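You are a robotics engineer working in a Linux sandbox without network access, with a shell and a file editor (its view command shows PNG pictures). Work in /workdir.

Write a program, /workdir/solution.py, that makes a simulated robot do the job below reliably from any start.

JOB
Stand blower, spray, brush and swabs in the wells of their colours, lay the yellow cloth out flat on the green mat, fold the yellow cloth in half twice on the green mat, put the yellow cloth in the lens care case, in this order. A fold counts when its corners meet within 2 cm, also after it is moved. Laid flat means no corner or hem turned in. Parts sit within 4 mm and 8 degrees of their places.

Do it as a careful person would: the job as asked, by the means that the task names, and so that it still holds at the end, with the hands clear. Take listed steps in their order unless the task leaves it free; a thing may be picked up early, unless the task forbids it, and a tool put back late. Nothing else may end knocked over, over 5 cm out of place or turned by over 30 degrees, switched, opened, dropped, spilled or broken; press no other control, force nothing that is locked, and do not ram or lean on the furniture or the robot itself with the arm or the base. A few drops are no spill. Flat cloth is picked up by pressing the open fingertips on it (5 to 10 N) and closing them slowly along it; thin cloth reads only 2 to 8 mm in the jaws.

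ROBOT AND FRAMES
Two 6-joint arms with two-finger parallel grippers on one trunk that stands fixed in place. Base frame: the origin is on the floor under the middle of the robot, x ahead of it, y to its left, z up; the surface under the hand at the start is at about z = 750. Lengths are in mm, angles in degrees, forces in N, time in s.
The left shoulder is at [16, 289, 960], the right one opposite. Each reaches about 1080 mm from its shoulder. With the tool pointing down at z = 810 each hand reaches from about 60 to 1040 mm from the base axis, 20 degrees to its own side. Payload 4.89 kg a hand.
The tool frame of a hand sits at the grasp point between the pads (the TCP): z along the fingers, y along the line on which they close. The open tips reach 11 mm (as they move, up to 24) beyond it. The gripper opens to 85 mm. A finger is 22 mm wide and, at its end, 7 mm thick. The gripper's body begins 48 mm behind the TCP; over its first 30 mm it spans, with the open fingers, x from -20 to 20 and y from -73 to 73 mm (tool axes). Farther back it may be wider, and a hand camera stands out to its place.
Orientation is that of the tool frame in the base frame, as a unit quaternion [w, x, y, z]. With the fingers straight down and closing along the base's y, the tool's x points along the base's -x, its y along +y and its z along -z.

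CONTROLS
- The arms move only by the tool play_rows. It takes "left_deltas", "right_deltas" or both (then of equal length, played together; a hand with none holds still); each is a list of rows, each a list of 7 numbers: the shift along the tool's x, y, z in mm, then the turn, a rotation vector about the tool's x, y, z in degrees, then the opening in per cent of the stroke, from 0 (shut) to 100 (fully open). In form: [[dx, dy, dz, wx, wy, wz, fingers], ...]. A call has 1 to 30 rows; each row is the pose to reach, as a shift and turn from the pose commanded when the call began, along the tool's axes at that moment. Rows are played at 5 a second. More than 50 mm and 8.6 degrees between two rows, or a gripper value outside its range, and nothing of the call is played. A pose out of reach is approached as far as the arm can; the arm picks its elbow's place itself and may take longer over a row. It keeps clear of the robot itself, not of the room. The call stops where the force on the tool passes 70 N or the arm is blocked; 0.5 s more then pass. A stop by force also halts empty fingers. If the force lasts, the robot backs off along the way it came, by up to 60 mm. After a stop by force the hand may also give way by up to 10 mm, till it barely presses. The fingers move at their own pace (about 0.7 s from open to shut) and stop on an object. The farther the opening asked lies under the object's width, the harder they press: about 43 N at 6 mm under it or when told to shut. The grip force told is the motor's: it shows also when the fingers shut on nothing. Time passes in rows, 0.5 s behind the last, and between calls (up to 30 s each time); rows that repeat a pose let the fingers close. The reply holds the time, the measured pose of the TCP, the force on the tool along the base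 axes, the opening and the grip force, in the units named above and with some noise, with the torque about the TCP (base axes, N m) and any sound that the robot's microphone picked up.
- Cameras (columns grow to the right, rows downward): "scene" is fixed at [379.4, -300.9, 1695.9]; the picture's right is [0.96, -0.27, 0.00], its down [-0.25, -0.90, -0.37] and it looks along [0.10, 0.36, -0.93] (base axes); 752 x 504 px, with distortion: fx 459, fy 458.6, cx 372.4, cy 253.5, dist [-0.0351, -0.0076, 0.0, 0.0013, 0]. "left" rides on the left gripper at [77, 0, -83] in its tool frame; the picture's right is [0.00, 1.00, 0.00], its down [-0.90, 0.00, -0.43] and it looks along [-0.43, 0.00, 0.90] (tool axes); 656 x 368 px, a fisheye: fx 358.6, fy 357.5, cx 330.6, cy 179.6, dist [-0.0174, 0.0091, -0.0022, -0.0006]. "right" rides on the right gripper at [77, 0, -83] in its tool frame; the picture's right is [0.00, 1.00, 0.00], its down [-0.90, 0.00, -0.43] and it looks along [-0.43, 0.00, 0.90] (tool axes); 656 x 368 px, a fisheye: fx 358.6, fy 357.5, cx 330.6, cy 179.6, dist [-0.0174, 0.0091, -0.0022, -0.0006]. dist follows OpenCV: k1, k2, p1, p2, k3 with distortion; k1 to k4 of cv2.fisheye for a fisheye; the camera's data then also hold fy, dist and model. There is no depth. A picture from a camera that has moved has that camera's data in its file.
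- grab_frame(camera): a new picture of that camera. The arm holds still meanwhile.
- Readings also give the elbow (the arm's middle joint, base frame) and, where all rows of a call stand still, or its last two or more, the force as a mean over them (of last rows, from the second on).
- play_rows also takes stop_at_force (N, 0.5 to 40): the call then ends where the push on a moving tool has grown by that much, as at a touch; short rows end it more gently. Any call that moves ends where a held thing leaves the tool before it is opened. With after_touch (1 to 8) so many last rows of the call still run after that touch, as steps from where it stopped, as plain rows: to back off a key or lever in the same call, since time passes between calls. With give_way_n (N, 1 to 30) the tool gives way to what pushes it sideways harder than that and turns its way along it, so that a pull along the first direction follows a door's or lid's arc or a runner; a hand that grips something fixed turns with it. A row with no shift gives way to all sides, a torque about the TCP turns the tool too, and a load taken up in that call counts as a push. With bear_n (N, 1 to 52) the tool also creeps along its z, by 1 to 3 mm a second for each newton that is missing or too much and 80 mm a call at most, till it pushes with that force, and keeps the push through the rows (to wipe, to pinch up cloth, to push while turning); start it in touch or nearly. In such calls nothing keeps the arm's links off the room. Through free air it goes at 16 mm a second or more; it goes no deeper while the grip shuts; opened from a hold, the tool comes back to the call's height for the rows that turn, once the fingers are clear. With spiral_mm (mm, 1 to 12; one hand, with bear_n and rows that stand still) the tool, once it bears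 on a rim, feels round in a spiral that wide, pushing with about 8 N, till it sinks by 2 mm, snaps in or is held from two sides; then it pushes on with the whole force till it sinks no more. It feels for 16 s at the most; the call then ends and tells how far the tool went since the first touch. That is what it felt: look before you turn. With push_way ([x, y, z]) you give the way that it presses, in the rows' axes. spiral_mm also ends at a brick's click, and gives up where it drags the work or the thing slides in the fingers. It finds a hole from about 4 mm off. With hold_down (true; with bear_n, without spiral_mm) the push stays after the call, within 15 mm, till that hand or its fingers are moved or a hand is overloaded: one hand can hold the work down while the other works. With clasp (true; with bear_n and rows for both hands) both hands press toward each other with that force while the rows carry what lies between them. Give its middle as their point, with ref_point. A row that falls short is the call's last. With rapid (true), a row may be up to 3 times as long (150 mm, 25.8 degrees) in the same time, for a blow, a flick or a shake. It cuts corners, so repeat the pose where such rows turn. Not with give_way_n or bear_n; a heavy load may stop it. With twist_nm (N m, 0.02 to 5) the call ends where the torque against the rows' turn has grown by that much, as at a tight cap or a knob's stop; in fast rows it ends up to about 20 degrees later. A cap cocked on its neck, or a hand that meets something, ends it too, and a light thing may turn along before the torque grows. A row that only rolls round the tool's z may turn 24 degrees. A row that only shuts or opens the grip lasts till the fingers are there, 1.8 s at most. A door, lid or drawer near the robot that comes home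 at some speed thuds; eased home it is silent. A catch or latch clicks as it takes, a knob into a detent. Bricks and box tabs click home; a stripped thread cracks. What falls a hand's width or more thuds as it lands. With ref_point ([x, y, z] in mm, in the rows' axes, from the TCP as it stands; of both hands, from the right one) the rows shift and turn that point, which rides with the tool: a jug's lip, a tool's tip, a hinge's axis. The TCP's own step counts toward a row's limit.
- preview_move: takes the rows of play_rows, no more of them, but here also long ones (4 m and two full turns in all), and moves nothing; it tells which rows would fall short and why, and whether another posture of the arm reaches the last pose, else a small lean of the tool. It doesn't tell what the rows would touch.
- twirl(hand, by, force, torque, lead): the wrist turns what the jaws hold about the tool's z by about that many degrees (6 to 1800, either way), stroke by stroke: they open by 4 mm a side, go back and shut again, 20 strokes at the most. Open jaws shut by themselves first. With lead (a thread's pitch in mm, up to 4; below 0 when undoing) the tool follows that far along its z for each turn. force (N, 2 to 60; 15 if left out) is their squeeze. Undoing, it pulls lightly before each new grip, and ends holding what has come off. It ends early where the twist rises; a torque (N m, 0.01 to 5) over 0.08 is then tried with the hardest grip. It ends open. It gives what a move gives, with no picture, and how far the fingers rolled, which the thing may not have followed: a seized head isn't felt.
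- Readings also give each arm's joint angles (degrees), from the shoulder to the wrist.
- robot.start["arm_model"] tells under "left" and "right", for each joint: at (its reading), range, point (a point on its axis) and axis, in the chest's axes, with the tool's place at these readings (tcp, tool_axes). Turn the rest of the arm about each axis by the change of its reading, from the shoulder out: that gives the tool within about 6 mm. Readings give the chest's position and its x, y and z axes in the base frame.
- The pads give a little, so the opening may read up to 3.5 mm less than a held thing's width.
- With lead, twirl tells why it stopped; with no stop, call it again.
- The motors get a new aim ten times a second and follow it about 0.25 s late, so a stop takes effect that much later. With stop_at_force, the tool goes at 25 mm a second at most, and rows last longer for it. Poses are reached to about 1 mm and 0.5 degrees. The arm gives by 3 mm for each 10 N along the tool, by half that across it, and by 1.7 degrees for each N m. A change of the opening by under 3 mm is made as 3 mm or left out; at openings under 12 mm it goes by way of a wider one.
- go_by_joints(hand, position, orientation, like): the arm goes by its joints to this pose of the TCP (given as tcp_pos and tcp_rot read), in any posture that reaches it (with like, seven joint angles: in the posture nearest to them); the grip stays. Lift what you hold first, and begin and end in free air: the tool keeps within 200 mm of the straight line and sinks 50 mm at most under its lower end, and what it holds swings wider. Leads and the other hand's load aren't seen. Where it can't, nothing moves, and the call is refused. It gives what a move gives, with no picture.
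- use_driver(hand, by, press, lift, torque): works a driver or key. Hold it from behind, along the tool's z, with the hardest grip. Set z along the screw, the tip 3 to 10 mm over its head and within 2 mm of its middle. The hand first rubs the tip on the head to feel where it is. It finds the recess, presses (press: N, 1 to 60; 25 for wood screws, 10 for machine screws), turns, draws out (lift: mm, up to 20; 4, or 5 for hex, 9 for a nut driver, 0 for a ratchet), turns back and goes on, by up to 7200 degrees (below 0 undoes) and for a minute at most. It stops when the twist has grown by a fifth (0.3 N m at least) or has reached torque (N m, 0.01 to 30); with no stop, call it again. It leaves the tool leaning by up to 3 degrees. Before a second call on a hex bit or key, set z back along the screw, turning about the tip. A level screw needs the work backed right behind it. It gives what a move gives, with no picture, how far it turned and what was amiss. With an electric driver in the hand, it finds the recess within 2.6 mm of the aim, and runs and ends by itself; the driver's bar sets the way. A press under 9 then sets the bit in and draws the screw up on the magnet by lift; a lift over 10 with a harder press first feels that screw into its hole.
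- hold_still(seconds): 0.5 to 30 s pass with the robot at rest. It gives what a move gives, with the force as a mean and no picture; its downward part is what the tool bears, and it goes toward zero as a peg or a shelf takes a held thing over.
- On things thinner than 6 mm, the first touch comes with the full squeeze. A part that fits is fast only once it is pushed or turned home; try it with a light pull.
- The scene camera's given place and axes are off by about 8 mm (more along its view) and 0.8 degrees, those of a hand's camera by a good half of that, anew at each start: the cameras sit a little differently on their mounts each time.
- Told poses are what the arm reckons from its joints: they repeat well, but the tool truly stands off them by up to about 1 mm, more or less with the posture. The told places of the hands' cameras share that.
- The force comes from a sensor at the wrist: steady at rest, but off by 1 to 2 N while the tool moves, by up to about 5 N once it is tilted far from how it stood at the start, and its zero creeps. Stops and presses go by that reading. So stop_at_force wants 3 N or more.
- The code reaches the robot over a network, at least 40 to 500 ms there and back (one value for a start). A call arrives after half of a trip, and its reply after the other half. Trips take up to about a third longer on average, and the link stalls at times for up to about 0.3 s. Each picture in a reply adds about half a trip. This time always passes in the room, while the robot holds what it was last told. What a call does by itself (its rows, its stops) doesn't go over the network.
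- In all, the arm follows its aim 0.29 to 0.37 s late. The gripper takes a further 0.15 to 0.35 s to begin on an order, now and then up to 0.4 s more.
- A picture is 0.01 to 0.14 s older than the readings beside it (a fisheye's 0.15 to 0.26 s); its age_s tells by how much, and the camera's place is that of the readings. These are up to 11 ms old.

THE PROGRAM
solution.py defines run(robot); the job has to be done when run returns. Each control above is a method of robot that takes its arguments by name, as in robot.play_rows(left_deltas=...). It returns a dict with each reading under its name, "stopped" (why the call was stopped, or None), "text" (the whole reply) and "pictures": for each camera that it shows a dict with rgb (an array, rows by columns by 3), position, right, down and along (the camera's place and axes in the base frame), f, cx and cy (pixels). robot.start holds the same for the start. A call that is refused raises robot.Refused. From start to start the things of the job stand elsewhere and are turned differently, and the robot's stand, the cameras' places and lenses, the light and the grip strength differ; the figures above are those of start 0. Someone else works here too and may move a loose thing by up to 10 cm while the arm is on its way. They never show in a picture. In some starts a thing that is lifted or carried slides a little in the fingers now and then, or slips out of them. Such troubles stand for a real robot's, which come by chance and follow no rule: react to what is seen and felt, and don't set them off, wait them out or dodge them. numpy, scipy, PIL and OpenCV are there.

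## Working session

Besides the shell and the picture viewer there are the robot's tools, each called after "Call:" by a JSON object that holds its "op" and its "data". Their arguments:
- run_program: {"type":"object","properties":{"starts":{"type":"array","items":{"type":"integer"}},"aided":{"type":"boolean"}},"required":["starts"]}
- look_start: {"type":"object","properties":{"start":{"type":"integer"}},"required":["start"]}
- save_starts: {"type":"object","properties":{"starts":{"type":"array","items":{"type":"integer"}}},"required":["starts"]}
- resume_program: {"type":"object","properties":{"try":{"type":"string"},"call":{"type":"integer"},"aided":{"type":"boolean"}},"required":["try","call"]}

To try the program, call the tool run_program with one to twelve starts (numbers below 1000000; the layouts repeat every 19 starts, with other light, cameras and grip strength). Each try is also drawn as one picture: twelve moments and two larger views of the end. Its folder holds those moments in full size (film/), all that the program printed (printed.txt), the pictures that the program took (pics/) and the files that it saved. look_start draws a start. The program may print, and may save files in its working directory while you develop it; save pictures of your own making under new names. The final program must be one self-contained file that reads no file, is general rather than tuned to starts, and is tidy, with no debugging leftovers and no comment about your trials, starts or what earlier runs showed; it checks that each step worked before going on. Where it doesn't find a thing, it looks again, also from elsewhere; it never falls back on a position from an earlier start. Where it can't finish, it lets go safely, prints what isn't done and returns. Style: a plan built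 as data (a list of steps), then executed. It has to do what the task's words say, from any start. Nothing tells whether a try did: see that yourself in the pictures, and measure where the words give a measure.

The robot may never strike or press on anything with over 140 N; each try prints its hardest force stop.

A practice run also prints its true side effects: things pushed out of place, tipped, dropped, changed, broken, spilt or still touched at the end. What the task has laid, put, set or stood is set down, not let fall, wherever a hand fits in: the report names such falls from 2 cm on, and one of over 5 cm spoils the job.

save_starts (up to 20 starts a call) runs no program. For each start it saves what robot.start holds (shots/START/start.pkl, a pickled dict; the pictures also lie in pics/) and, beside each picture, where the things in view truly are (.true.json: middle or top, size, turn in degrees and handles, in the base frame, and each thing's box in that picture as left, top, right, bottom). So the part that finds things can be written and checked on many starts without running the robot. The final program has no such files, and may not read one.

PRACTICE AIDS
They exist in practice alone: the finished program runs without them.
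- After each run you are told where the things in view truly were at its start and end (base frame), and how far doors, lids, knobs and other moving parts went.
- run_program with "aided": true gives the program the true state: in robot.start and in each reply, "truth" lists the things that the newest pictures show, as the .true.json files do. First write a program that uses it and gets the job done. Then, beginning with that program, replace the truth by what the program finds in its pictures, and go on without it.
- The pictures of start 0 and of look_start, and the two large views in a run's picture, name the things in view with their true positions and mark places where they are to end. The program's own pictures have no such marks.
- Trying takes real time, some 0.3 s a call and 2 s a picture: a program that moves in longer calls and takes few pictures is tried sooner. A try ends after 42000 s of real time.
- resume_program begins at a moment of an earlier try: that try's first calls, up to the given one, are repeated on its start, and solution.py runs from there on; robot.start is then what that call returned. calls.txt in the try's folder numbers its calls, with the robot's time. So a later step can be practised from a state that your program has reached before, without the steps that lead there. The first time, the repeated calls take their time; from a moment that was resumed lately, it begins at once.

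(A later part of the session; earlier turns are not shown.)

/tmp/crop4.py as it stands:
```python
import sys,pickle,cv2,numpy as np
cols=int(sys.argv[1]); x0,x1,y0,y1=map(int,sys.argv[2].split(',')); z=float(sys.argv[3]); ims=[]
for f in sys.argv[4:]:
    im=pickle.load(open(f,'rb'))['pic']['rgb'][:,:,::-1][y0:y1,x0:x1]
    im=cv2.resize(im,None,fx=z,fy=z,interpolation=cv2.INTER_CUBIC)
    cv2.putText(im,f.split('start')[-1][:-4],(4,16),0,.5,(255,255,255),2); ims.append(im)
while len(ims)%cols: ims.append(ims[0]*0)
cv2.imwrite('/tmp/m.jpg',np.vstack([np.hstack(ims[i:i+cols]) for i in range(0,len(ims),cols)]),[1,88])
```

Call:
{"op": "run_program", "data": {"starts": [209,211,213,214,216,217,221,222,223,224,226,227], "aided": true}}

```text
start 209: the program ran to its end; ended at 733 s after 357 calls; force stops 0; side effects: lk cloth is still touched; picture: runs/042_start209/film.png
truly, at the start (base frame, mm): lens care case middle [581.0, 244.0, 766.0], turned -1.0 degrees; orange air blower middle [425.0, -238.0, 799.0], turned 104.0 degrees; blue spray bottle middle [510.0, -295.0, 791.0], turned 121.0 degrees; green lens brush middle [509.0, -173.0, 794.0], turned -173.0 degrees; purple swab tube middle [445.0, -330.0, 787.0], turned 134.0 degrees; yellow cloth middle [618.0, -223.0, 764.0], its own corners [[629.0, -134.0, 751.0], [566.0, -193.0, 751.0], [543.0, -328.0, 751.0], [720.0, -211.0, 751.0]], 39% lying open; green mat top [544.0, 60.0, 752.0], turned -90.0 degrees; lens care case top [580.0, 206.0, 757.0], turned -1.0 degrees; lens cap middle [783.0, -383.0, 822.0], turned -78.0 degrees; focus ring middle [792.0, -381.0, 822.0], turned to 20.0 degrees (shut 0.0, open 120.0); tilt foot middle [826.0, -306.0, 857.0], turned -78.0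 degrees; rubber foot middle [880.0, -395.0, 868.0], turned -78.0 degrees; console power button middle [824.0, 107.0, 788.0], slid to -0.0 (shut 0.0, open 2.0); rubber foot middle [831.0, -172.0, 868.0], turned -78.0 degrees; red video plug middle [568.0, -653.0, 756.0], turned 0.0 degrees; red video plug middle [526.0, -653.0, 756.0], turned 0.0 degrees
truly, at the end (base frame, mm): lens care case middle [571.0, 353.0, 765.0], turned -1.0 degrees; purple swab tube middle [644.0, 449.0, 792.0], turned 136.0 degrees; yellow cloth middle [504.0, 51.0, 929.0], its own corners [[501.0, -6.0, 876.0], [515.0, 6.0, 873.0], [515.0, -2.0, 866.0], [501.0, -3.0, 866.0]], 9% lying open; green mat top [544.0, 60.0, 752.0], turned -90.0 degrees; lens care case top [570.0, 315.0, 756.0], turned -1.0 degrees; white power plug middle [441.0, -653.0, 755.0], turned 0.0 degrees; white power plug middle [483.0, -653.0, 755.0], turned 0.0 degrees; red video plug middle [526.0, -653.0, 756.0], turned 0.0 degrees; red video plug middle [568.0, -653.0, 756.0], turned 0.0 degrees; console power button middle [824.0, 107.0, 788.0], slid to -0.0 (shut 0.0, open 2.0); white power lead middle [462.0, -781.0, 753.0]; rubber foot middle [831.0, -172.0, 868.0], turned -78.0 degrees; red video lead middle [547.0, -781.0, 753.0]
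truly, parts that move: focus ring turns from 0 (shut) to 120 (open) degrees: 20 at the start, 20 to 20 on the way, 20 at the end; console power button slides from 0 (shut) to 2 (open) mm: -0 at the start, -0 to -0 on the way, -0 at the end
late

start 211: the program ran to its end; ended at 728 s after 322 calls; force stops 0; side effects: none; picture: runs/042_start211/film.png
truly, at the start (base frame, mm): lens care case middle [632.0, 308.0, 765.0], turned 0.0 degrees; orange air blower middle [570.0, -324.0, 799.0], turned -5.0 degrees; blue spray bottle middle [489.0, -293.0, 791.0], turned -83.0 degrees; green lens brush middle [546.0, -163.0, 794.0], turned 32.0 degrees; purple swab tube middle [628.0, -374.0, 787.0], turned 69.0 degrees; yellow cloth middle [674.0, -245.0, 764.0], its own corners [[681.0, -145.0, 751.0], [633.0, -225.0, 751.0], [621.0, -288.0, 782.0], [767.0, -212.0, 753.0]], 33% lying open; green mat top [594.0, 60.0, 752.0], turned -90.0 degrees; lens care case top [632.0, 270.0, 757.0], turned 0.0 degrees; lens cap middle [833.0, -383.0, 822.0], turned -78.0 degrees; focus ring middle [842.0, -381.0, 822.0], turned to 20.0 degrees (shut 0.0, open 120.0); tilt foot middle [876.0, -306.0, 857.0], turned -77.0 degrees; rubber foot middle [930.0, -395.0, 868.0], turned -78.0 degrees; red video plug middle [618.0, -653.0, 756.0], turned 0.0 degrees; red video plug middle [576.0, -653.0, 756.0], turned 0.0 degrees; white power plug middle [533.0, -653.0, 755.0], turned 0.0 degrees; projector middle [967.0, -270.0, 810.0], turned -78.0 degrees
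truly, at the end (base frame, mm): lens care case middle [632.0, 355.0, 765.0], turned 0.0 degrees; orange air blower middle [564.0, 454.0, 804.0], turned -6.0 degrees; blue spray bottle middle [614.0, 453.0, 797.0], turned -84.0 degrees; green lens brush middle [660.0, 453.0, 799.0], turned 32.0 degrees; purple swab tube middle [704.0, 453.0, 792.0], turned 69.0 degrees; yellow cloth middle [594.0, 51.0, 754.0], its own corners [[472.0, 169.0, 763.0], [713.0, 169.0, 754.0], [715.0, -70.0, 753.0], [470.0, -68.0, 755.0]], 100% lying open; green mat top [594.0, 60.0, 752.0], turned -90.0 degrees; lens care case top [632.0, 318.0, 756.0], turned 0.0 degrees; rubber foot middle [881.0, -172.0, 868.0], turned -78.0 degrees; dust filter middle [965.0, -125.0, 817.0], turned -78.0 degrees; tilt foot middle [876.0, -306.0, 857.0], turned -77.0 degrees; projector middle [967.0, -270.0, 810.0], turned -78.0 degrees; rubber foot middle [1036.0, -137.0, 868.0], turned -78.0 degrees; lens cap middle [833.0, -383.0, 822.0], turned -78.0 degrees; focus ring middle [842.0, -381.0, 822.0], turned to 20.0 degrees (shut 0.0, open 120.0); folded orange t-shirt middle [308.0, 790.0, 771.0], turned 1.0 degrees
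truly, parts that move: focus ring turns from 0 (shut) to 120 (open) degrees: 20 at the start, 20 to 20 on the way, 20 at the end; console power button slides from 0 (shut) to 2 (open) mm: -0 at the start, -0 to -0 on the way, -0 at the end
late

start 213: the program ran to its end; ended at 543 s after 249 calls; force stops 0; side effects: none; picture: runs/042_start213/film.png
truly, at the start (base frame, mm): lens care case middle [523.0, 428.0, 764.0], turned 93.0 degrees; orange air blower middle [439.0, -151.0, 799.0], turned -53.0 degrees; blue spray bottle middle [507.0, -338.0, 791.0], turned -77.0 degrees; green lens brush middle [398.0, -89.0, 794.0], turned 117.0 degrees; purple swab tube middle [481.0, -261.0, 787.0], turned 85.0 degrees; yellow cloth middle [589.0, -212.0, 765.0], its own corners [[587.0, -122.0, 751.0], [534.0, -188.0, 751.0], [537.0, -277.0, 759.0], [685.0, -175.0, 753.0]], 35% lying open; green mat top [494.0, 110.0, 752.0], turned -90.0 degrees; lens care case top [560.0, 430.0, 755.0], turned 93.0 degrees; tilt foot middle [776.0, -256.0, 857.0], turned -78.0 degrees; lens cap middle [733.0, -333.0, 822.0], turned -78.0 degrees; focus ring middle [742.0, -331.0, 822.0], turned to 20.0 degrees (shut 0.0, open 120.0); rubber foot middle [830.0, -345.0, 868.0], turned -78.0 degrees; rubber foot middle [781.0, -122.0, 868.0], turned -78.0 degrees; projector middle [867.0, -220.0, 810.0], turned -78.0 degrees; console power button middle [774.0, 157.0, 788.0], slid to -0.0 (shut 0.0, open 2.0); dust filter middle [865.0, -75.0, 817.0], turned -78.0 degrees
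truly, at the end (base frame, mm): lens care case middle [523.0, 428.0, 764.0], turned 93.0 degrees; orange air blower middle [427.0, 355.0, 804.0], turned -48.0 degrees; blue spray bottle middle [425.0, 406.0, 796.0], turned -63.0 degrees; green lens brush middle [424.0, 452.0, 799.0], turned 119.0 degrees; purple swab tube middle [421.0, 494.0, 792.0], turned 87.0 degrees; yellow cloth middle [557.0, 436.0, 760.0], its own corners [[616.0, 371.0, 763.0], [614.0, 387.0, 761.0], [618.0, 392.0, 756.0], [611.0, 372.0, 756.0]], 27% lying open; green mat top [494.0, 110.0, 752.0], turned -90.0 degrees; lens care case top [560.0, 430.0, 755.0], turned 93.0 degrees; white power plug middle [391.0, -603.0, 755.0], turned 0.0 degrees; white power plug middle [433.0, -603.0, 755.0], turned 0.0 degrees; red video plug middle [476.0, -603.0, 756.0], turned 0.0 degrees; red video plug middle [518.0, -603.0, 756.0], turned 0.0 degrees; white power lead middle [412.0, -731.0, 753.0]; red video lead middle [497.0, -731.0, 753.0]; folded orange t-shirt middle [208.0, 840.0, 771.0], turned 1.0 degrees; folded orange t-shirt middle [205.0, 831.0, 750.0], turned -1.0 degrees
truly, parts that move: focus ring turns from 0 (shut) to 120 (open) degrees: 20 at the start, 20 to 20 on the way, 20 at the end; console power button slides from 0 (shut) to 2 (open) mm: -0 at the start, -0 to -0 on the way, -0 at the end
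0 left

start 214: the program ran to its end; ended at 677 s after 279 calls; force stops 0; side effects: none; picture: runs/042_start214/film.png
truly, at the start (base frame, mm): lens care case middle [655.0, 334.0, 765.0], turned 18.0 degrees; orange air blower middle [534.0, -201.0, 799.0], turned 83.0 degrees; blue spray bottle middle [614.0, -150.0, 791.0], turned 131.0 degrees; green lens brush middle [590.0, -218.0, 794.0], turned -27.0 degrees; purple swab tube middle [609.0, -388.0, 787.0], turned -173.0 degrees; yellow cloth middle [719.0, -285.0, 763.0], its own corners [[709.0, -178.0, 751.0], [659.0, -261.0, 751.0], [654.0, -389.0, 759.0], [792.0, -293.0, 751.0]], 38% lying open; green mat top [644.0, 60.0, 752.0], turned -90.0 degrees; lens care case top [667.0, 298.0, 756.0], turned 18.0 degrees; tilt foot middle [926.0, -306.0, 857.0], turned -78.0 degrees; lens cap middle [883.0, -383.0, 822.0], turned -78.0 degrees; focus ring middle [892.0, -381.0, 822.0], turned to 20.0 degrees (shut 0.0, open 120.0); projector middle [1017.0, -270.0, 810.0], turned -78.0 degrees; console power button middle [924.0, 107.0, 788.0], slid to -0.0 (shut 0.0, open 2.0)
truly, at the end (base frame, mm): lens care case middle [651.0, 323.0, 765.0], turned 18.0 degrees; orange air blower middle [556.0, 396.0, 804.0], turned 96.0 degrees; blue spray bottle middle [603.0, 411.0, 797.0], turned 116.0 degrees; green lens brush middle [646.0, 425.0, 799.0], turned -24.0 degrees; purple swab tube middle [688.0, 439.0, 792.0], turned -168.0 degrees; yellow cloth middle [671.0, 286.0, 761.0], its own corners [[640.0, 219.0, 758.0], [621.0, 218.0, 758.0], [622.0, 212.0, 763.0], [641.0, 215.0, 764.0]], 29% lying open; green mat top [644.0, 60.0, 752.0], turned -90.0 degrees;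 lens care case top [663.0, 288.0, 757.0], turned 18.0 degrees; white power plug middle [541.0, -653.0, 755.0], turned 0.0 degrees; folded orange t-shirt middle [358.0, 790.0, 771.0], turned 1.0 degrees; folded orange t-shirt middle [355.0, 781.0, 750.0], turned -1.0 degrees; white power plug middle [583.0, -653.0, 755.0], turned 0.0 degrees; red video plug middle [626.0, -653.0, 756.0], turned 0.0 degrees; white power lead middle [562.0, -781.0, 753.0]; red video plug middle [668.0, -653.0, 756.0], turned 0.0 degrees
truly, parts that move: focus ring turns from 0 (shut) to 120 (open) degrees: 20 at the start, 20 to 20 on the way, 20 at the end; console power button slides from 0 (shut) to 2 (open) mm: -0 at the start, -0 to -0 on the way, -0 at the end; brown spares box lid flap turns from 90 (shut) to 0 (open) degrees: 0 at the start, 0 to 0 on the way, 0 at the end
0 left

start 216: the program ran to its end; ended at 751 s after 318 calls; force stops 1, the hardest at 108 N; side effects: lk cloth is still touched; picture: runs/042_start216/film.png
truly, at the start (base frame, mm): lens care case middle [563.0, 177.0, 766.0], turned -19.0 degrees; orange air blower middle [470.0, -236.0, 799.0], turned 100.0 degrees; blue spray bottle middle [474.0, -469.0, 791.0], turned -47.0 degrees; green lens brush middle [466.0, -300.0, 794.0], turned 124.0 degrees; purple swab tube middle [518.0, -341.0, 787.0], turned -135.0 degrees; yellow cloth middle [618.0, -301.0, 767.0], its own corners [[630.0, -200.0, 751.0], [580.0, -280.0, 751.0], [547.0, -412.0, 751.0], [713.0, -288.0, 755.0]], 35% lying open; green mat top [544.0, 10.0, 752.0], turned -90.0 degrees; lens care case top [551.0, 141.0, 757.0], turned -19.0 degrees; console power button middle [824.0, 57.0,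 788.0], slid to -0.0 (shut 0.0, open 2.0); lens cap middle [783.0, -433.0, 822.0], turned -78.0 degrees; focus ring middle [792.0, -431.0, 822.0], turned to 20.0 degrees (shut 0.0, open 120.0); tilt foot middle [826.0, -356.0, 857.0], turned -78.0 degrees; white power plug middle [483.0, -703.0, 755.0], turned 0.0 degrees; white power plug middle [441.0, -703.0, 755.0], turned 0.0 degrees; red video plug middle [526.0, -703.0, 756.0], turned 0.0 degrees; red video plug middle [568.0, -703.0, 756.0], turned 0.0 degrees
truly, at the end (base frame, mm): lens care case middle [562.0, 326.0, 765.0], turned -19.0 degrees; orange air blower middle [713.0, 69.0, 770.0], turned -151.0 degrees; blue spray bottle middle [578.0, 425.0, 797.0], turned 4.0 degrees; green lens brush middle [475.0, -296.0, 794.0], turned 118.0 degrees; purple swab tube middle [662.0, 396.0, 792.0], turned -132.0 degrees; yellow cloth middle [536.0, 6.0, 756.0], its own corners [[422.0, 73.0, 754.0], [560.0, -126.0, 762.0], [561.0, -128.0, 753.0], [422.0, 75.0, 753.0]], 48% lying open; green mat top [544.0, 10.0, 752.0], turned -90.0 degrees; lens care case top [550.0, 291.0, 756.0], turned -19.0 degrees; console power button middle [824.0, 57.0, 788.0], slid to -0.0 (shut 0.0, open 2.0); rubber foot middle [831.0, -222.0, 868.0], turned -78.0 degrees; dust filter middle [915.0, -175.0, 817.0], turned -78.0 degrees; tilt foot middle [826.0, -356.0, 857.0], turned -78.0 degrees; rubber foot middle [986.0, -188.0, 868.0], turned -78.0 degrees; games console middle [958.0, 165.0, 777.0], turned -90.0 degrees; projector middle [917.0, -320.0, 810.0], turned -78.0 degrees; lens cap middle [783.0, -433.0, 822.0], turned -78.0 degrees
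truly, parts that move: console power button slides from 0 (shut) to 2 (open) mm: -0 at the start, -0 to -0 on the way, -0 at the end; focus ring turns from 0 (shut) to 120 (open) degrees: 20 at the start, 20 to 20 on the way, 20 at the end
trouble the blower does not stand in its well
trouble the brush does not stand in its well
trouble the yellow cloth does not lie flat
late

start 217: the program ran to its end; ended at 671 s after 285 calls; force stops 0; side effects: lk cloth is still touched; picture: runs/042_start217/film.png
truly, at the start (base frame, mm): lens care case middle [535.0, 241.0, 766.0], turned 98.0 degrees; orange air blower middle [434.0, -193.0, 799.0], turned -11.0 degrees; blue spray bottle middle [387.0, -275.0, 791.0], turned -33.0 degrees; green lens brush middle [414.0, -354.0, 794.0], turned 131.0 degrees; purple swab tube middle [521.0, -438.0, 787.0], turned 177.0 degrees; yellow cloth middle [576.0, -239.0, 766.0], its own corners [[583.0, -146.0, 751.0], [531.0, -217.0, 751.0], [508.0, -351.0, 751.0], [670.0, -214.0, 754.0]], 37% lying open; green mat top [494.0, 60.0, 752.0], turned -90.0 degrees; lens care case top [572.0, 247.0, 757.0], turned 98.0 degrees; lens cap middle [733.0, -383.0, 822.0], turned -78.0 degrees; focus ring middle [742.0, -381.0, 822.0], turned to 20.0 degrees (shut 0.0, open 120.0); tilt foot middle [776.0, -306.0, 857.0], turned -77.0 degrees; rubber foot middle [830.0, -395.0, 868.0], turned -78.0 degrees; rubber foot middle [781.0, -172.0, 868.0], turned -78.0 degrees; projector middle [867.0, -270.0, 810.0], turned -78.0 degrees; console power button middle [774.0, 107.0, 788.0], slid to -0.0 (shut 0.0, open 2.0); red video plug middle [518.0, -653.0, 756.0], turned 0.0 degrees
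truly, at the end (base frame, mm): lens care case middle [535.0, 375.0, 764.0], turned 98.0 degrees; orange air blower middle [447.0, 294.0, 804.0], turned -6.0 degrees; blue spray bottle middle [440.0, 343.0, 796.0], turned -37.0 degrees; green lens brush middle [434.0, 389.0, 799.0], turned 130.0 degrees; purple swab tube middle [428.0, 432.0, 792.0], turned 174.0 degrees; yellow cloth middle [480.0, 33.0, 761.0], its own corners [[510.0, -88.0, 753.0], [542.0, 8.0, 753.0], [465.0, 189.0, 770.0], [430.0, -14.0, 753.0]], 38% lying open; green mat top [494.0, 60.0, 752.0], turned -90.0 degrees; lens care case top [572.0, 380.0, 755.0], turned 98.0 degrees; rubber foot middle [781.0, -172.0, 868.0], turned -78.0 degrees; dust filter middle [865.0, -125.0, 817.0], turned -78.0 degrees; remote control middle [720.0, 500.0, 759.0], turned -6.0 degrees; tilt foot middle [776.0, -306.0, 857.0], turned -77.0 degrees; games console middle [908.0, 215.0, 777.0], turned -90.0 degrees; rubber foot middle [936.0, -137.0, 868.0], turned -78.0 degrees; projector middle [867.0, -270.0, 810.0], turned -78.0 degrees; lens cap middle [733.0, -383.0, 822.0], turned -78.0 degrees
truly, parts that move: focus ring turns from 0 (shut) to 120 (open) degrees: 20 at the start, 20 to 20 on the way, 20 at the end; console power button slides from 0 (shut) to 2 (open) mm: -0 at the start, -0 to -0 on the way, -0 at the end
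late

start 221: the program ran to its end; ended at 719 s after 276 calls; force stops 0; side effects: none; picture: runs/042_start221/film.png
truly, at the start (base frame, mm): lens care case middle [568.0, 440.0, 764.0], turned 29.0 degrees; orange air blower middle [442.0, -82.0, 799.0], turned 28.0 degrees; blue spray bottle middle [467.0, -241.0, 791.0], turned 10.0 degrees; green lens brush middle [458.0, -306.0, 794.0], turned 118.0 degrees; purple swab tube middle [526.0, -274.0, 787.0], turned 155.0 degrees; yellow cloth middle [633.0, -184.0, 764.0], its own corners [[625.0, -79.0, 751.0], [574.0, -158.0, 751.0], [568.0, -264.0, 781.0], [713.0, -185.0, 751.0]], 34% lying open; green mat top [544.0, 110.0, 752.0], turned -90.0 degrees; lens care case top [587.0, 407.0, 755.0], turned 29.0 degrees; tilt foot middle [826.0, -256.0, 857.0], turned -78.0 degrees; lens cap middle [783.0, -333.0, 822.0], turned -78.0 degrees; focus ring middle [792.0, -331.0, 822.0], turned to 20.0 degrees (shut 0.0, open 120.0); rubber foot middle [831.0, -122.0, 868.0], turned -78.0 degrees; projector middle [917.0, -220.0, 810.0], turned -78.0 degrees; console power button middle [824.0, 157.0, 788.0], slid to -0.0 (shut 0.0, open 2.0); red video plug middle [568.0, -603.0, 756.0], turned 0.0 degrees; red video plug middle [526.0, -603.0, 756.0], turned 0.0 degrees
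truly, at the end (base frame, mm): lens care case middle [566.0, 445.0, 764.0], turned 29.0 degrees; orange air blower middle [458.0, 498.0, 804.0], turned 28.0 degrees; blue spray bottle middle [503.0, 523.0, 796.0], turned 101.0 degrees; green lens brush middle [542.0, 544.0, 799.0], turned 78.0 degrees; purple swab tube middle [581.0, 566.0, 792.0], turned 151.0 degrees; yellow cloth middle [523.0, 91.0, 758.0], its own corners [[488.0, 24.0, 753.0], [469.0, 34.0, 756.0], [458.0, 31.0, 758.0], [478.0, 30.0, 760.0]], 28% lying open; green mat top [544.0, 110.0, 752.0], turned -90.0 degrees; lens care case top [584.0, 412.0, 755.0], turned 29.0 degrees
truly, parts that move: focus ring turns from 0 (shut) to 120 (open) degrees: 20 at the start, 20 to 20 on the way, 20 at the end; console power button slides from 0 (shut) to 2 (open) mm: -0 at the start, -0 to -0 on the way, -0 at the end
late

start 222: the program ran to its end; ended at 767 s after 302 calls; force stops 0; side effects: lk cloth is still touched; picture: runs/042_start222/film.png
truly, at the start (base frame, mm): lens care case middle [686.0, 236.0, 766.0], turned 17.0 degrees; orange air blower middle [633.0, -134.0, 799.0], turned -4.0 degrees; blue spray bottle middle [664.0, -414.0, 791.0], turned -11.0 degrees; green lens brush middle [640.0, -336.0, 794.0], turned 91.0 degrees; purple swab tube middle [512.0, -217.0, 787.0], turned 13.0 degrees; yellow cloth middle [704.0, -283.0, 767.0], its own corners [[706.0, -197.0, 751.0], [660.0, -270.0, 751.0], [655.0, -398.0, 754.0], [789.0, -246.0, 752.0]], 34% lying open; green mat top [644.0, 60.0, 752.0], turned -90.0 degrees; lens care case top [697.0, 200.0, 757.0], turned 17.0 degrees
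truly, at the end (base frame, mm): lens care case middle [678.0, 379.0, 765.0], turned 25.0 degrees; orange air blower middle [575.0, 438.0, 804.0], turned 8.0 degrees; blue spray bottle middle [620.0, 460.0, 797.0], turned -10.0 degrees; green lens brush middle [661.0, 478.0, 799.0], turned 93.0 degrees; purple swab tube middle [701.0, 497.0, 792.0], turned 19.0 degrees; yellow cloth middle [644.0, 55.0, 759.0], its own corners [[683.0, -68.0, 753.0], [672.0, -61.0, 758.0], [539.0, 130.0, 753.0], [546.0, 127.0, 764.0]], 44% lying open; green mat top [644.0, 60.0, 752.0], turned -90.0 degrees; lens care case top [694.0, 345.0, 756.0], turned 25.0 degrees; rubber foot middle [931.0, -172.0, 868.0], turned -78.0 degrees; dust filter middle [1015.0, -125.0, 817.0], turned -78.0 degrees; tilt foot middle [926.0, -306.0, 857.0], turned -78.0 degrees; lens cap middle [883.0, -383.0, 822.0], turned -78.0 degrees; focus ring middle [892.0, -381.0, 822.0], turned to 20.0 degrees (shut 0.0, open 120.0); projector middle [1017.0, -270.0, 810.0], turned -78.0 degrees; rubber foot middle [1086.0, -138.0, 868.0], turned -78.0 degrees
truly, parts that move: brown spares box right lid wing turns from 90 (shut) to 0 (open) degrees: 0 at the start, 0 to 0 on the way, 0 at the end; brown spares box lid flap turns from 90 (shut) to 0 (open) degrees: 0 at the start, 0 to 0 on the way, 0 at the end; focus ring turns from 0 (shut) to 120 (open) degrees: 20 at the start, 20 to 20 on the way, 20 at the end; console power button slides from 0 (shut) to 2 (open) mm: -0 at the start, -0 to -0 on the way, -0 at the end
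trouble the yellow cloth does not lie flat
late

start 223: the program ran to its end; ended at 645 s after 297 calls; force stops 0; side effects: lk cloth is still touched; picture: runs/042_start223/film.png
truly, at the start (base frame, mm): lens care case middle [593.0, 179.0, 766.0], turned 41.0 degrees; orange air blower middle [369.0, -424.0, 799.0], turned -86.0 degrees; blue spray bottle middle [392.0, -312.0, 791.0], turned 153.0 degrees; green lens brush middle [392.0, -261.0, 794.0], turned -102.0 degrees; purple swab tube middle [485.0, -331.0, 787.0], turned 89.0 degrees; yellow cloth middle [565.0, -315.0, 765.0], its own corners [[552.0, -213.0, 751.0], [506.0, -296.0, 751.0], [501.0, -393.0, 788.0], [642.0, -314.0, 751.0]], 32% lying open; green mat top [494.0, 10.0, 752.0], turned -90.0 degrees; lens care case top [618.0, 151.0, 757.0], turned 41.0 degrees; lens cap middle [733.0, -433.0, 822.0], turned -78.0 degrees; tilt foot middle [776.0, -356.0, 857.0], turned -78.0 degrees; focus ring middle [742.0, -431.0, 822.0], turned to 20.0 degrees (shut 0.0, open 120.0); rubber foot middle [781.0, -222.0, 868.0], turned -78.0 degrees; rubber foot middle [830.0, -445.0, 868.0], turned -78.0 degrees; projector middle [867.0, -320.0, 810.0], turned -78.0 degrees; console power button middle [774.0, 57.0, 788.0], slid to -0.0 (shut 0.0, open 2.0); dust filter middle [865.0, -175.0, 817.0], turned -78.0 degrees
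truly, at the end (base frame, mm): lens care case middle [586.0, 327.0, 765.0], turned 51.0 degrees; orange air blower middle [467.0, 337.0, 806.0], turned -80.0 degrees; blue spray bottle middle [498.0, 375.0, 798.0], turned 87.0 degrees; green lens brush middle [527.0, 411.0, 800.0], turned -99.0 degrees; purple swab tube middle [556.0, 443.0, 792.0], turned 136.0 degrees; yellow cloth middle [617.0, 311.0, 764.0], its own corners [[638.0, 241.0, 757.0], [602.0, 234.0, 758.0], [611.0, 230.0, 759.0], [594.0, 231.0, 763.0]], 24% lying open; green mat top [494.0, 10.0, 752.0], turned -90.0 degrees; lens care case top [615.0, 303.0, 756.0], turned 51.0 degrees; remote control middle [720.0, 450.0, 759.0], turned -6.0 degrees; microfibre cloth middle [903.0, 448.0, 753.0], its own corners [[810.0, 545.0, 753.0], [804.0, 360.0, 753.0], [990.0, 353.0, 753.0], [996.0, 538.0, 753.0]], 100% lying open; console power button middle [774.0, 57.0, 788.0], slid to -0.0 (shut 0.0, open 2.0); games console middle [908.0, 165.0, 777.0], turned -90.0 degrees; white power plug middle [391.0, -703.0, 755.0], turned 0.0 degrees; white power plug middle [433.0, -703.0, 755.0], turned 0.0 degrees; red video plug middle [476.0, -703.0, 756.0], turned 0.0 degrees; red video plug middle [518.0, -703.0, 756.0], turned 0.0 degrees
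truly, parts that move: focus ring turns from 0 (shut) to 120 (open) degrees: 20 at the start, 20 to 20 on the way, 20 at the end; console power button slides from 0 (shut) to 2 (open) mm: -0 at the start, -0 to -0 on the way, -0 at the end
late

start 224: the program ran to its end; ended at 552 s after 241 calls; force stops 0; side effects: none; picture: runs/042_start224/film.png
truly, at the start (base frame, mm): lens care case middle [516.0, 356.0, 764.0], turned 20.0 degrees; orange air blower middle [426.0, -242.0, 799.0], turned -129.0 degrees; blue spray bottle middle [417.0, -390.0, 791.0], turned 133.0 degrees; green lens brush middle [384.0, -331.0, 794.0], turned -175.0 degrees; purple swab tube middle [484.0, -167.0, 787.0], turned 22.0 degrees; yellow cloth middle [568.0, -329.0, 764.0], its own corners [[554.0, -231.0, 751.0], [510.0, -308.0, 751.0], [509.0, -442.0, 751.0], [653.0, -320.0, 751.0]], 39% lying open; green mat top [494.0, 10.0, 752.0], turned -90.0 degrees; lens care case top [529.0, 320.0, 755.0], turned 20.0 degrees; lens cap middle [733.0, -433.0, 822.0], turned -78.0 degrees; focus ring middle [742.0, -431.0, 822.0], turned to 20.0 degrees (shut 0.0, open 120.0); tilt foot middle [776.0, -356.0, 857.0], turned -77.0 degrees; rubber foot middle [830.0, -445.0, 868.0], turned -78.0 degrees; rubber foot middle [781.0, -222.0, 868.0], turned -78.0 degrees; projector middle [867.0, -320.0, 810.0], turned -78.0 degrees; red video plug middle [518.0, -703.0, 756.0], turned 0.0 degrees; red video plug middle [476.0, -703.0, 756.0], turned 0.0 degrees
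truly, at the end (base frame, mm): lens care case middle [516.0, 356.0, 764.0], turned 20.0 degrees; orange air blower middle [419.0, 424.0, 804.0], turned -128.0 degrees; blue spray bottle middle [465.0, 442.0, 796.0], turned 130.0 degrees; green lens brush middle [507.0, 456.0, 799.0], turned -179.0 degrees; purple swab tube middle [550.0, 472.0, 792.0], turned 26.0 degrees; yellow cloth middle [528.0, 317.0, 759.0], its own corners [[500.0, 245.0, 756.0], [493.0, 243.0, 758.0], [488.0, 246.0, 761.0], [487.0, 249.0, 763.0]], 27% lying open; green mat top [494.0, 10.0, 752.0], turned -90.0 degrees; lens care case top [529.0, 320.0, 755.0], turned 20.0 degrees; white power plug middle [391.0, -703.0, 755.0], turned 0.0 degrees; white power plug middle [433.0, -703.0, 755.0], turned 0.0 degrees; red video plug middle [476.0, -703.0, 756.0], turned 0.0 degrees; folded orange t-shirt middle [208.0, 740.0, 771.0], turned 1.0 degrees; red video plug middle [518.0, -703.0, 756.0], turned 0.0 degrees; folded orange t-shirt middle [205.0, 731.0, 750.0], turned -1.0 degrees; white power lead middle [412.0, -831.0, 753.0]; red video lead middle [497.0, -831.0, 753.0]
truly, parts that move: focus ring turns from 0 (shut) to 120 (open) degrees: 20 at the start, 20 to 20 on the way, 20 at the end; console power button slides from 0 (shut) to 2 (open) mm: -0 at the start, -0 to -0 on the way, -0 at the end
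0 left

start 226: the program ran to its end; ended at 718 s after 314 calls; force stops 0; side effects: lk cloth is still touched; picture: runs/042_start226/film.png
truly, at the start (base frame, mm): lens care case middle [797.0, 215.0, 765.0], turned 80.0 degrees; orange air blower middle [661.0, -475.0, 799.0], turned 91.0 degrees; blue spray bottle middle [587.0, -208.0, 791.0], turned -20.0 degrees; green lens brush middle [587.0, -262.0, 794.0], turned -132.0 degrees; purple swab tube middle [636.0, -199.0, 787.0], turned 93.0 degrees; yellow cloth middle [781.0, -315.0, 763.0], its own corners [[766.0, -223.0, 751.0], [715.0, -295.0, 751.0], [744.0, -444.0, 757.0], [883.0, -283.0, 751.0]], 43% lying open; green mat top [694.0, 10.0, 752.0], turned -90.0 degrees; lens care case top [834.0, 208.0, 757.0], turned 80.0 degrees
truly, at the end (base frame, mm): lens care case middle [797.0, 294.0, 764.0], turned 80.0 degrees; orange air blower middle [688.0, 244.0, 804.0], turned 89.0 degrees; blue spray bottle middle [697.0, 294.0, 796.0], turned 11.0 degrees; green lens brush middle [705.0, 338.0, 799.0], turned -139.0 degrees; purple swab tube middle [713.0, 381.0, 792.0], turned 91.0 degrees; yellow cloth middle [707.0, -8.0, 754.0], its own corners [[589.0, 115.0, 759.0], [591.0, -122.0, 763.0], [801.0, -132.0, 754.0], [805.0, 115.0, 753.0]], 93% lying open; green mat top [694.0, 10.0, 752.0], turned -90.0 degrees; lens care case top [834.0, 287.0, 755.0], turned 80.0 degrees; rubber foot middle [981.0, -222.0, 868.0], turned -78.0 degrees; dust filter middle [1065.0, -175.0, 817.0], turned -78.0 degrees; tilt foot middle [976.0, -356.0, 857.0], turned -78.0 degrees; games console middle [1108.0, 165.0, 777.0], turned -90.0 degrees; projector middle [1067.0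, -320.0, 810.0], turned -78.0 degrees; lens cap middle [933.0, -433.0, 822.0], turned -78.0 degrees; focus ring middle [942.0, -431.0, 822.0], turned to 20.0 degrees (shut 0.0, open 120.0); rubber foot middle [1136.0, -188.0, 868.0], turned -78.0 degrees
truly, parts that move: focus ring turns from 0 (shut) to 120 (open) degrees: 20 at the start, 20 to 20 on the way, 20 at the end; console power button slides from 0 (shut) to 2 (open) mm: -0 at the start, -0 to -0 on the way, -0 at the end; brown spares box right lid wing turns from 90 (shut) to 0 (open) degrees: 0 at the start, 0 to 0 on the way, 0 at the end; brown spares box lid flap turns from 90 (shut) to 0 (open) degrees: 0 at the start, 0 to 0 on the way, 0 at the end; brown spares box lid turns from 90 (shut) to 0 (open) degrees: -0 at the start, -0 to -0 on the way, -0 at the end
trouble the yellow cloth does not lie flat
late

start 227: the program ran to its end; ended at 1095 s after 468 calls; force stops 0; side effects: lk cloth is still touched; picture: runs/042_start227/film.png
truly, at the start (base frame, mm): lens care case middle [513.0, 549.0, 764.0], turned 167.0 degrees; orange air blower middle [489.0, -274.0, 799.0], turned 163.0 degrees; blue spray bottle middle [579.0, -292.0, 791.0], turned 11.0 degrees; green lens brush middle [493.0, -43.0, 794.0], turned 140.0 degrees; purple swab tube middle [403.0, -245.0, 787.0], turned -176.0 degrees; yellow cloth middle [576.0, -195.0, 773.0], its own corners [[574.0, -117.0, 751.0], [551.0, -200.0, 751.0], [545.0, -308.0, 780.0], [663.0, -168.0, 752.0]], 29% lying open; green mat top [494.0, 160.0, 752.0], turned -90.0 degrees; lens care case top [521.0, 585.0, 755.0], turned 167.0 degrees; rubber foot middle [781.0, -72.0, 868.0], turned -78.0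 degrees; tilt foot middle [776.0, -206.0, 857.0], turned -78.0 degrees; lens cap middle [733.0, -283.0, 822.0], turned -78.0 degrees; focus ring middle [742.0, -281.0, 822.0], turned to 20.0 degrees (shut 0.0, open 120.0); dust filter middle [865.0, -25.0, 817.0], turned -78.0 degrees; projector middle [867.0, -170.0, 810.0], turned -78.0 degrees; console power button middle [774.0, 207.0, 788.0], slid to -0.0 (shut 0.0, open 2.0); rubber foot middle [936.0, -38.0, 868.0], turned -78.0 degrees
truly, at the end (base frame, mm): lens care case middle [513.0, 561.0, 764.0], turned 169.0 degrees; orange air blower middle [462.0, 618.0, 775.0], turned -38.0 degrees; blue spray bottle middle [512.0, 461.0, 796.0], turned 35.0 degrees; green lens brush middle [468.0, 470.0, 799.0], turned 144.0 degrees; purple swab tube middle [424.0, 478.0, 792.0], turned -175.0 degrees; yellow cloth middle [487.0, 155.0, 772.0], its own corners [[397.0, 222.0, 759.0], [513.0, 47.0, 759.0], [524.0, 40.0, 756.0], [393.0, 229.0, 753.0]], 40% lying open; green mat top [494.0, 160.0, 752.0], turned -90.0 degrees; console power button middle [774.0, 207.0, 788.0], slid to -0.0 (shut 0.0, open 2.0); rubber foot middle [781.0, -72.0, 868.0], turned -78.0 degrees; dust filter middle [865.0, -25.0, 817.0], turned -78.0 degrees; games console middle [908.0, 315.0, 777.0], turned -90.0 degrees
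truly, parts that move: focus ring turns from 0 (shut) to 120 (open) degrees: 20 at the start, 20 to 20 on the way, 20 at the end; console power button slides from 0 (shut) to 2 (open) mm: -0 at the start, -0 to -0 on the way, -0 at the end; hub power knob turns from 0 (shut) to 90 (open) degrees: 0 at the start, 0 to 0 on the way, 0 at the end
trouble the blower does not stand in its well
late
```

```bash
cd /workdir/runs; for d in 042_start*; do echo "== ${d#042_start}"; awk '/TRUE seen/{for(i=1;i<=NF;i++) if($i=="open") printf "%s ", $(i+1)} /TAUT /{printf "S "} /DRAW left/{printf "D "} /DAB/{printf "d "} /MISHAP/{printf "M! "} /SIGHT/{printf "sight "} /TROUBLE/{printf "TROUBLE "} /SETBACK/{printf "SETBACK "} /DONE/{split($2,a,"|"); printf "<%s %s %s @%s> ", $4,$5,$6,a[2]} /GAPS (fold1|fold2|tray)/{$1="";$2="";$3=""; printf "\n   %s ", $0} /TAKEN|SCOOP|REGRIP/{printf "%s:%s,%s,%s ", $3,$4,$5,$6} /LATE/{printf "LATE"}' $d/log.txt | sed -E 's/<stand the ([a-z]+) @/<\1@/g; s/<(look|make|check|lay|put|fold) [a-z]+ ([a-z]+) @/<\1@/g; s/\]>/>/g'; echo; done
```

```text
== 209
<look@119> <blower@304> M! sight sight <spray@800> <brush@999> <swabs@1147> <make@1293> <check@1302> 0.39 0.5 S 0.92 D 0.98 d d 0.98 D 1.0 S 0.97 D 1.0 D 1.0 <lay@2922> 0.52 
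      fold1 [241, 258, 12, 17, 232, 248] [124.7 256.58] 35.15 0.94 <fold@3288> TAKEN:True,7,2.7 0.36 0.41 SETBACK <make@3794> <check@3802> 0.41 S 0.96 D 0.99 <lay@4138> 0.53 
      fold1 [244, 251, 3, 7, 242, 248] [126.33 251.27] 35.3 0.97 <fold@4518> TAKEN:True,7,3.2 0.28 
      fold2 [13, 11, 7, 18, 18, 8] [136.02 128.02] 0.94 <fold@5087> SCOOP:4.3,[545.67,52.33 LATE
== 211
<look@116> <blower@400> <spray@548> <brush@685> <swabs@1092> <make@1237> <check@1247> 0.33 0.34 0.35 S 0.97 D 0.99 D 1.0 S 0.95 d 0.95 D 0.99 <lay@3056> 0.53 
      fold1 [246, 248, 9, 3, 243, 245] [127.29 250.31] 35.08 0.98 <fold@3421> TAKEN:True,5.5,2.5 0.4 0.44 SETBACK <make@3981> <check@3989> 0.44 S 0.43 0.48 S 0.82 S 0.99 D 1.0 d LATE
== 213
<look@120> <blower@317> <spray@504> <brush@672> <swabs@836> <make@853> <check@871> 0.35 0.37 S 0.9 S 0.94 S 0.98 D 0.99 <lay@2559> 0.52 
      fold1 [5, 251, 245, 247, 241, 6] [127.5 252.79] 34.34 0.96 <fold@2966> TAKEN:True,4,3.1 0.28 
      fold2 [19, 26, 12, 9, 11, 16] [144.63 124.65] 0.94 <fold@3763> SCOOP:2.1,[505.38,98.8 REGRIP:2.1,, 0.22 SCOOP:3.6,[463.91,97.02 0.27 
      tray [16, 22, 9, 8, 16, 21] [127.42 146.77] 0.92 <put@4671> <put@4671> <check@4689> 0.27 
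      tray [16, 22, 9, 8, 16, 21] [127.37 146.86] 0.92 <check@4720> 
== 214
<look@136> <blower@347> <spray@502> <brush@777> <swabs@1235> <make@1399> <check@1416> 0.38 0.51 S 0.67 S 0.95 D 1.0 <lay@2718> 0.52 
      fold1 [5, 250, 247, 246, 243, 3] [126.95 251.52] 34.91 0.97 <fold@3135> TAKEN:True,5.5,3.1 0.28 
      fold2 [7, 18, 20, 13, 24, 22] [136.75 134.92] 0.92 <fold@3887> SCOOP:1.9,[657.19,51.97 REGRIP:2.9,, 0.27 SCOOP:3.1,[630.45,52.42 0.29 
      tray [19, 21, 6, 8, 21, 20] [145.39 129.31] 0.95 <put@4918> <put@5032> <check@5042> 0.29 
      tray [19, 20, 7, 8, 21, 19] [145.96 129.67] 0.95 <check@5050> 
== 216
<look@133> TROUBLE <blower@544> <spray@735> M! TROUBLE <brush@1076> <swabs@1484> <make@1712> <check@1724> 0.35 0.36 S M! 0.33 S 0.66 S 0.91 S 0.92 S 0.92 S 0.92 d 0.93 S 0.96 D TROUBLE 0.98 <lay@5041> LATE
== 217
<look@131> <blower@344> <spray@494> <brush@653> <swabs@827> <make@1037> <check@1058> 0.37 0.42 S 0.92 D 0.96 D 0.98 S 0.97 D 0.99 D 0.99 <lay@2827> 0.52 
      fold1 [2, 250, 245, 249, 244, 6] [127.58 251.7 ] 34.7 0.98 <fold@3211> TAKEN:True,5.5,4.1 0.28 
      fold2 [27, 30, 14, 6, 16, 18] [142.52 124.75] 0.93 <fold@4025> SCOOP:2.0,[503.79,42.66 REGRIP:2.3,, 0.26 SCOOP:2.3,[471.9,42.59 REGRIP:2.9,, 0.27 SETBACK <make@4907> <check@4919> 0.27 0.42 LATE
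== 221
<look@126> <blower@477> <spray@784> M! sight <brush@1343> <swabs@1538> <make@1557> <check@1578> 0.34 0.43 S 0.77 S 0.95 D 1.0 d 0.98 D 0.97 <lay@3210> 0.54 
      fold1 [33, 235, 248, 243, 256, 13] [138.56 255.94] 33.66 0.91 SETBACK <make@3745> <check@3755> 0.54 S 0.95 D 1.0 <lay@4158> 0.51 
      fold1 [3, 250, 247, 248, 245, 4] [125.7 251.02] 33.83 0.98 <fold@4597> TAKEN:True,7,3.6 0.28 
      fold2 [22, 31, 14, 12, 11, 20] [146.35 123.7 ] 0.92 <fold@5317> LATE
== 222
<look@137> <blower@355> <spray@1112> <brush@1486> <swabs@1775> <make@1955> <check@1968> 0.37 0.43 S 0.82 S 0.98 D 0.98 d 1.0 D 1.0 S 0.98 d 0.99 S 0.95 d TROUBLE 0.95 <lay@4190> 0.52 
      fold1 [5, 249, 240, 244, 236, 12] [127.19 251.94] 34.77 0.98 <fold@4617> TAKEN:False,4,40.0 0.42 0.44 SETBACK <make@5265> <check@5277> 0.44 LATE
== 223
<look@122> <blower@314> <spray@573> <brush@856> <swabs@1010> <make@1185> <check@1206> 0.32 0.46 S 0.72 S 0.79 S 0.96 D 1.0 D 1.0 d 1.0 <lay@3118> 0.51 
      fold1 [9, 249, 247, 242, 240, 2] [127.96 251.44] 34.61 0.97 <fold@3518> TAKEN:True,5.5,3.9 0.28 
      fold2 [21, 23, 11, 10, 16, 16] [139.61 125.76] 0.95 <fold@4172> SCOOP:2.3,[509.59,-5.36 0.27 SCOOP:1.6,[498.56,-6.19 REGRIP:1.6,, 0.28 SCOOP:0.5,[496.75,-8.04 REGRIP:3.9,, LATE
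== 224
<look@141> <blower@337> <spray@616> <brush@788> <swabs@953> <make@969> <check@984> 0.39 0.42 S 0.93 D 0.99 D M! 0.94 S 0.97 D 1.0 D 1.0 <lay@2870> 0.52 
      fold1 [7, 250, 247, 243, 240, 6] [126.77 250.4 ] 34.36 0.98 <fold@3256> TAKEN:True,7,6.5 0.28 
      fold2 [8, 22, 16, 14, 9, 9] [132.05 131.49] 0.95 <fold@3987> SCOOP:4.3,[504.3,-3.39 0.27 
      tray [8, 13, 15, 7, 10, 4] [131.65 128.99] 0.98 <put@4499> <put@4499> <check@4508> 0.27 
      tray [8, 13, 15, 7, 10, 4] [131.45 128.77] 0.99 <check@4518> 
== 226
<look@130> <blower@340> <spray@499> <brush@646> <swabs@791> <make@948> <check@966> 0.43 0.44 0.44 S 0.55 S 0.96 d 0.96 S 0.97 d 0.97 S 0.96 d 0.98 S TROUBLE 0.96 <lay@3687> 0.51 
      fold1 [235, 250, 5, 16, 231, 246] [124.68 250.7 ] 34.95 0.98 <fold@4040> TAKEN:False,5.5,40.0 0.43 0.44 SETBACK <make@4725> <check@4751> 0.44 S 0.98 D 0.98 d 0.99 D 1.0 LATE
== 227
<look@135> M! sight sight sight sight sight sight sight sight sight sight sight sight sight sight sight sight TROUBLE <blower@2900> sight <spray@3413> <brush@3553> <swabs@3698> <make@3708> <check@3718> 0.29 0.41 S 0.98 D 0.99 d 0.99 D 0.99 <lay@4531> 0.52 
      fold1 [247, 249, 4, 2, 244, 246] [127.21 250.68] 35.03 0.97 <fold@4990> TAKEN:False,7,40.1 LATE
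```

```bash
cd /workdir/runs; for f in 042_start*; do awk '/ENDS/{p=1} /GAPS fold2/{print; p=0} /SETBACK/{p=0} p' $f/log.txt | grep -E 'ENDS|PINCH|HEM|TRUE (hem|tent|taut)|TAKEN|TAUT2|GAPS fold2|view right' | sed -E 's/^\[([0-9]+) [^]]*\]/\1/; s/\[\[.*\]\] open [0-9.]+//; s/^[0-9]+ ENDS.*/\n   /; s/ view (.).*/v/; s/^[0-9]+ (PINCH|HEM|TRUE|TAKEN|TAUT2|GAPS)/\1/; s/\.0\b//g; s/TRUE //; s/  +/ /g' | tr '\n' ';' | sed "s/^/${f#042_start}: /" | cut -c1-900; echo; done
```

```text
209: ; ;243v;PINCH [3.2] [2.7];249v;HEM [25. 25. 25. 12.58 12.18 12.12];tent top 829 sides [215, 17, 225, 17];PINCH [4.1] [2.7];254v;hem pinched top 829 sides [194, 16, 205, 13];TAKEN True 7 2.7;261v;268v;; ;316v;PINCH [2.7] [2.4];322v;HEM [1.41 1.03 0.63 2.28 2.29 2.74];tent top 831 sides [210, 17, 235, 9];PINCH [4.3] [3.2];327v;hem pinched top 831 sides [166, 23, 200, 11];TAKEN True 7 3.2;TAUT2 97.98 101.55 [2.4, 3.2];331v;taut top 850 sides [111, 25, 146, 13];335v;341v;GAPS fold2 [13, 11, 7, 18, 18, 8] [136.02 128.02] 0.94;

211: ; ;220v;PINCH [4] [2.8];226v;HEM [3.75 3.97 4.18 2.45 2.55 2.64];tent top 830 sides [237, 9, 224, 7];PINCH [2.5] [2.5];231v;hem pinched top 830 sides [232, 35, 177, 29];TAKEN True 5.5 2.5;238v;245v;

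213: ; ;163v;PINCH [4] [2.7];169v;HEM [6.67 7.26 8.01 6.56 6.87 7.34];tent top 831 sides [11, 215, 5, 229];PINCH [7.6] [3.1];174v;hem pinched top 831 sides [18, 179, 9, 205];TAKEN True 4 3.1;TAUT2 88.39 103.32 [2.3, 3.1];178v;taut top 852 sides [19, 118, 15, 150];182v;188v;GAPS fold2 [19, 26, 12, 9, 11, 16] [144.63 124.65] 0.94;

214: ; ;185v;PINCH [2.4] [2.4];191v;HEM [4.3 4.27 3.67 7.31 7.4 7.45];tent top 831 sides [5, 238, 12, 222];PINCH [3.1] [3.1];196v;hem pinched top 831 sides [3, 215, 19, 194];TAKEN True 5.5 3.1;TAUT2 91.74 106.98 [2.4, 3.1];200v;taut top 839 sides [3, 148, 23, 125];204v;210v;GAPS fold2 [7, 18, 20, 13, 24, 22] [136.75 134.92] 0.92;


217: ; ;184v;PINCH [3.5] [3.2];190v;HEM [14.95 16.11 17.12 25. 25. 21.67];tent top 828 sides [3, 228, 7, 223];PINCH [4.1] [4.1];195v;hem pinched top 829 sides [16, 209, 17, 180];TAKEN True 5.5 4.1;TAUT2 79.87 96.66 [3.2, 4.1];199v;taut top 845 sides [22, 153, 16, 121];203v;209v;GAPS fold2 [27, 30, 14, 6, 16, 18] [142.52 124.75] 0.93;

221: ; ;251v;PINCH [2.7] [2.7];257v;HEM [16.04 17.73 19.71 18.56 18.19 18.08];tent top 828 sides [4, 227, 3, 223];PINCH [3.6] [3.6];262v;hem pinched top 828 sides [18, 200, 10, 176];TAKEN True 7 3.6;TAUT2 82.28 95.43 [2.7, 3.6];266v;taut top 850 sides [22, 148, 14, 113];270v;276v;GAPS fold2 [22, 31, 14, 12, 11, 20] [146.35 123.7 ] 0.92;

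222: ; ;265v;PINCH [3.1] [2.9];271v;HEM [ 0.21 -0.14 -0.23 0.23 0.26 1.02];tent top 830 sides [3, 233, 16, 222];PINCH [0] [0];279v;hem pinched top 830 sides [3, 231, 18, 218];TAKEN False 4 40;286v;293v;

223: ; ;192v;PINCH [2.8] [2.8];198v;HEM [11.74 12.25 12.76 16.94 15.36 14.06];tent top 830 sides [7, 225, 3, 225];PINCH [4.4] [3.9];203v;hem pinched top 830 sides [12, 193, 17, 175];TAKEN True 5.5 3.9;TAUT2 85.88 100.98 [2.8, 3.9];207v;taut top 847 sides [15, 136, 13, 118];211v;217v;GAPS fold2 [21, 23, 11, 10, 16, 16] [139.61 125.76] 0.95;

224: ; ;184v;PINCH [3.1] [3.1];190v;HEM [13.81 14.7 15.3 17.84 17.46 17.4 ];tent top 831 sides [4, 224, 3, 225];PINCH [8.1] [6.5];195v;hem pinched top 831 sides [6, 185, 4, 180];TAKEN True 7 6.5;TAUT2 82.76 101.25 [3.1, 6.5];199v;taut top 843 sides [4, 127, 5, 124];203v;209v;GAPS fold2 [8, 22, 16, 14, 9, 9] [132.05 131.49] 0.95;

226: ; ;238v;PINCH [2.4] [2.4];244v;HEM [3.33 3.18 3.14 3.66 3.92 4.05];tent top 827 sides [221, 17, 241, 4];PINCH [0] [0];252v;hem pinched top 826 sides [221, 17, 241, 5];TAKEN False 5.5 40;259v;266v;

227: ; ;454v;PINCH [2.9] [2.5];460v;HEM [3.59 3.11 2.64 0.68 0.95 1.29];tent top 830 sides [221, 9, 234, 7];PINCH [0] [0];468v;hem pinched top 830 sides [210, 13, 230, 10];TAKEN False 7 40.1;
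```

```bash
cd /workdir/runs; python3 /tmp/crop4.py 6 130,530,60,368 0.8 042_start209/v249_right.pkl 042_start209/v254_right.pkl 042_start209/v322_right.pkl 042_start209/v327_right.pkl 042_start211/v226_right.pkl 042_start211/v231_right.pkl 042_start213/v169_right.pkl 042_start213/v174_right.pkl 042_start214/v191_right.pkl 042_start214/v196_right.pkl 042_start217/v190_right.pkl 042_start217/v195_right.pkl 042_start221/v257_right.pkl 042_start221/v262_right.pkl 042_start222/v271_right.pkl 042_start222/v279_right.pkl 042_start223/v198_right.pkl 042_start223/v203_right.pkl 042_start224/v190_right.pkl 042_start224/v195_right.pkl 042_start226/v244_right.pkl 042_start226/v252_right.pkl 042_start227/v460_right.pkl 042_start227/v468_right.pkl
```

```text
(no output)
```

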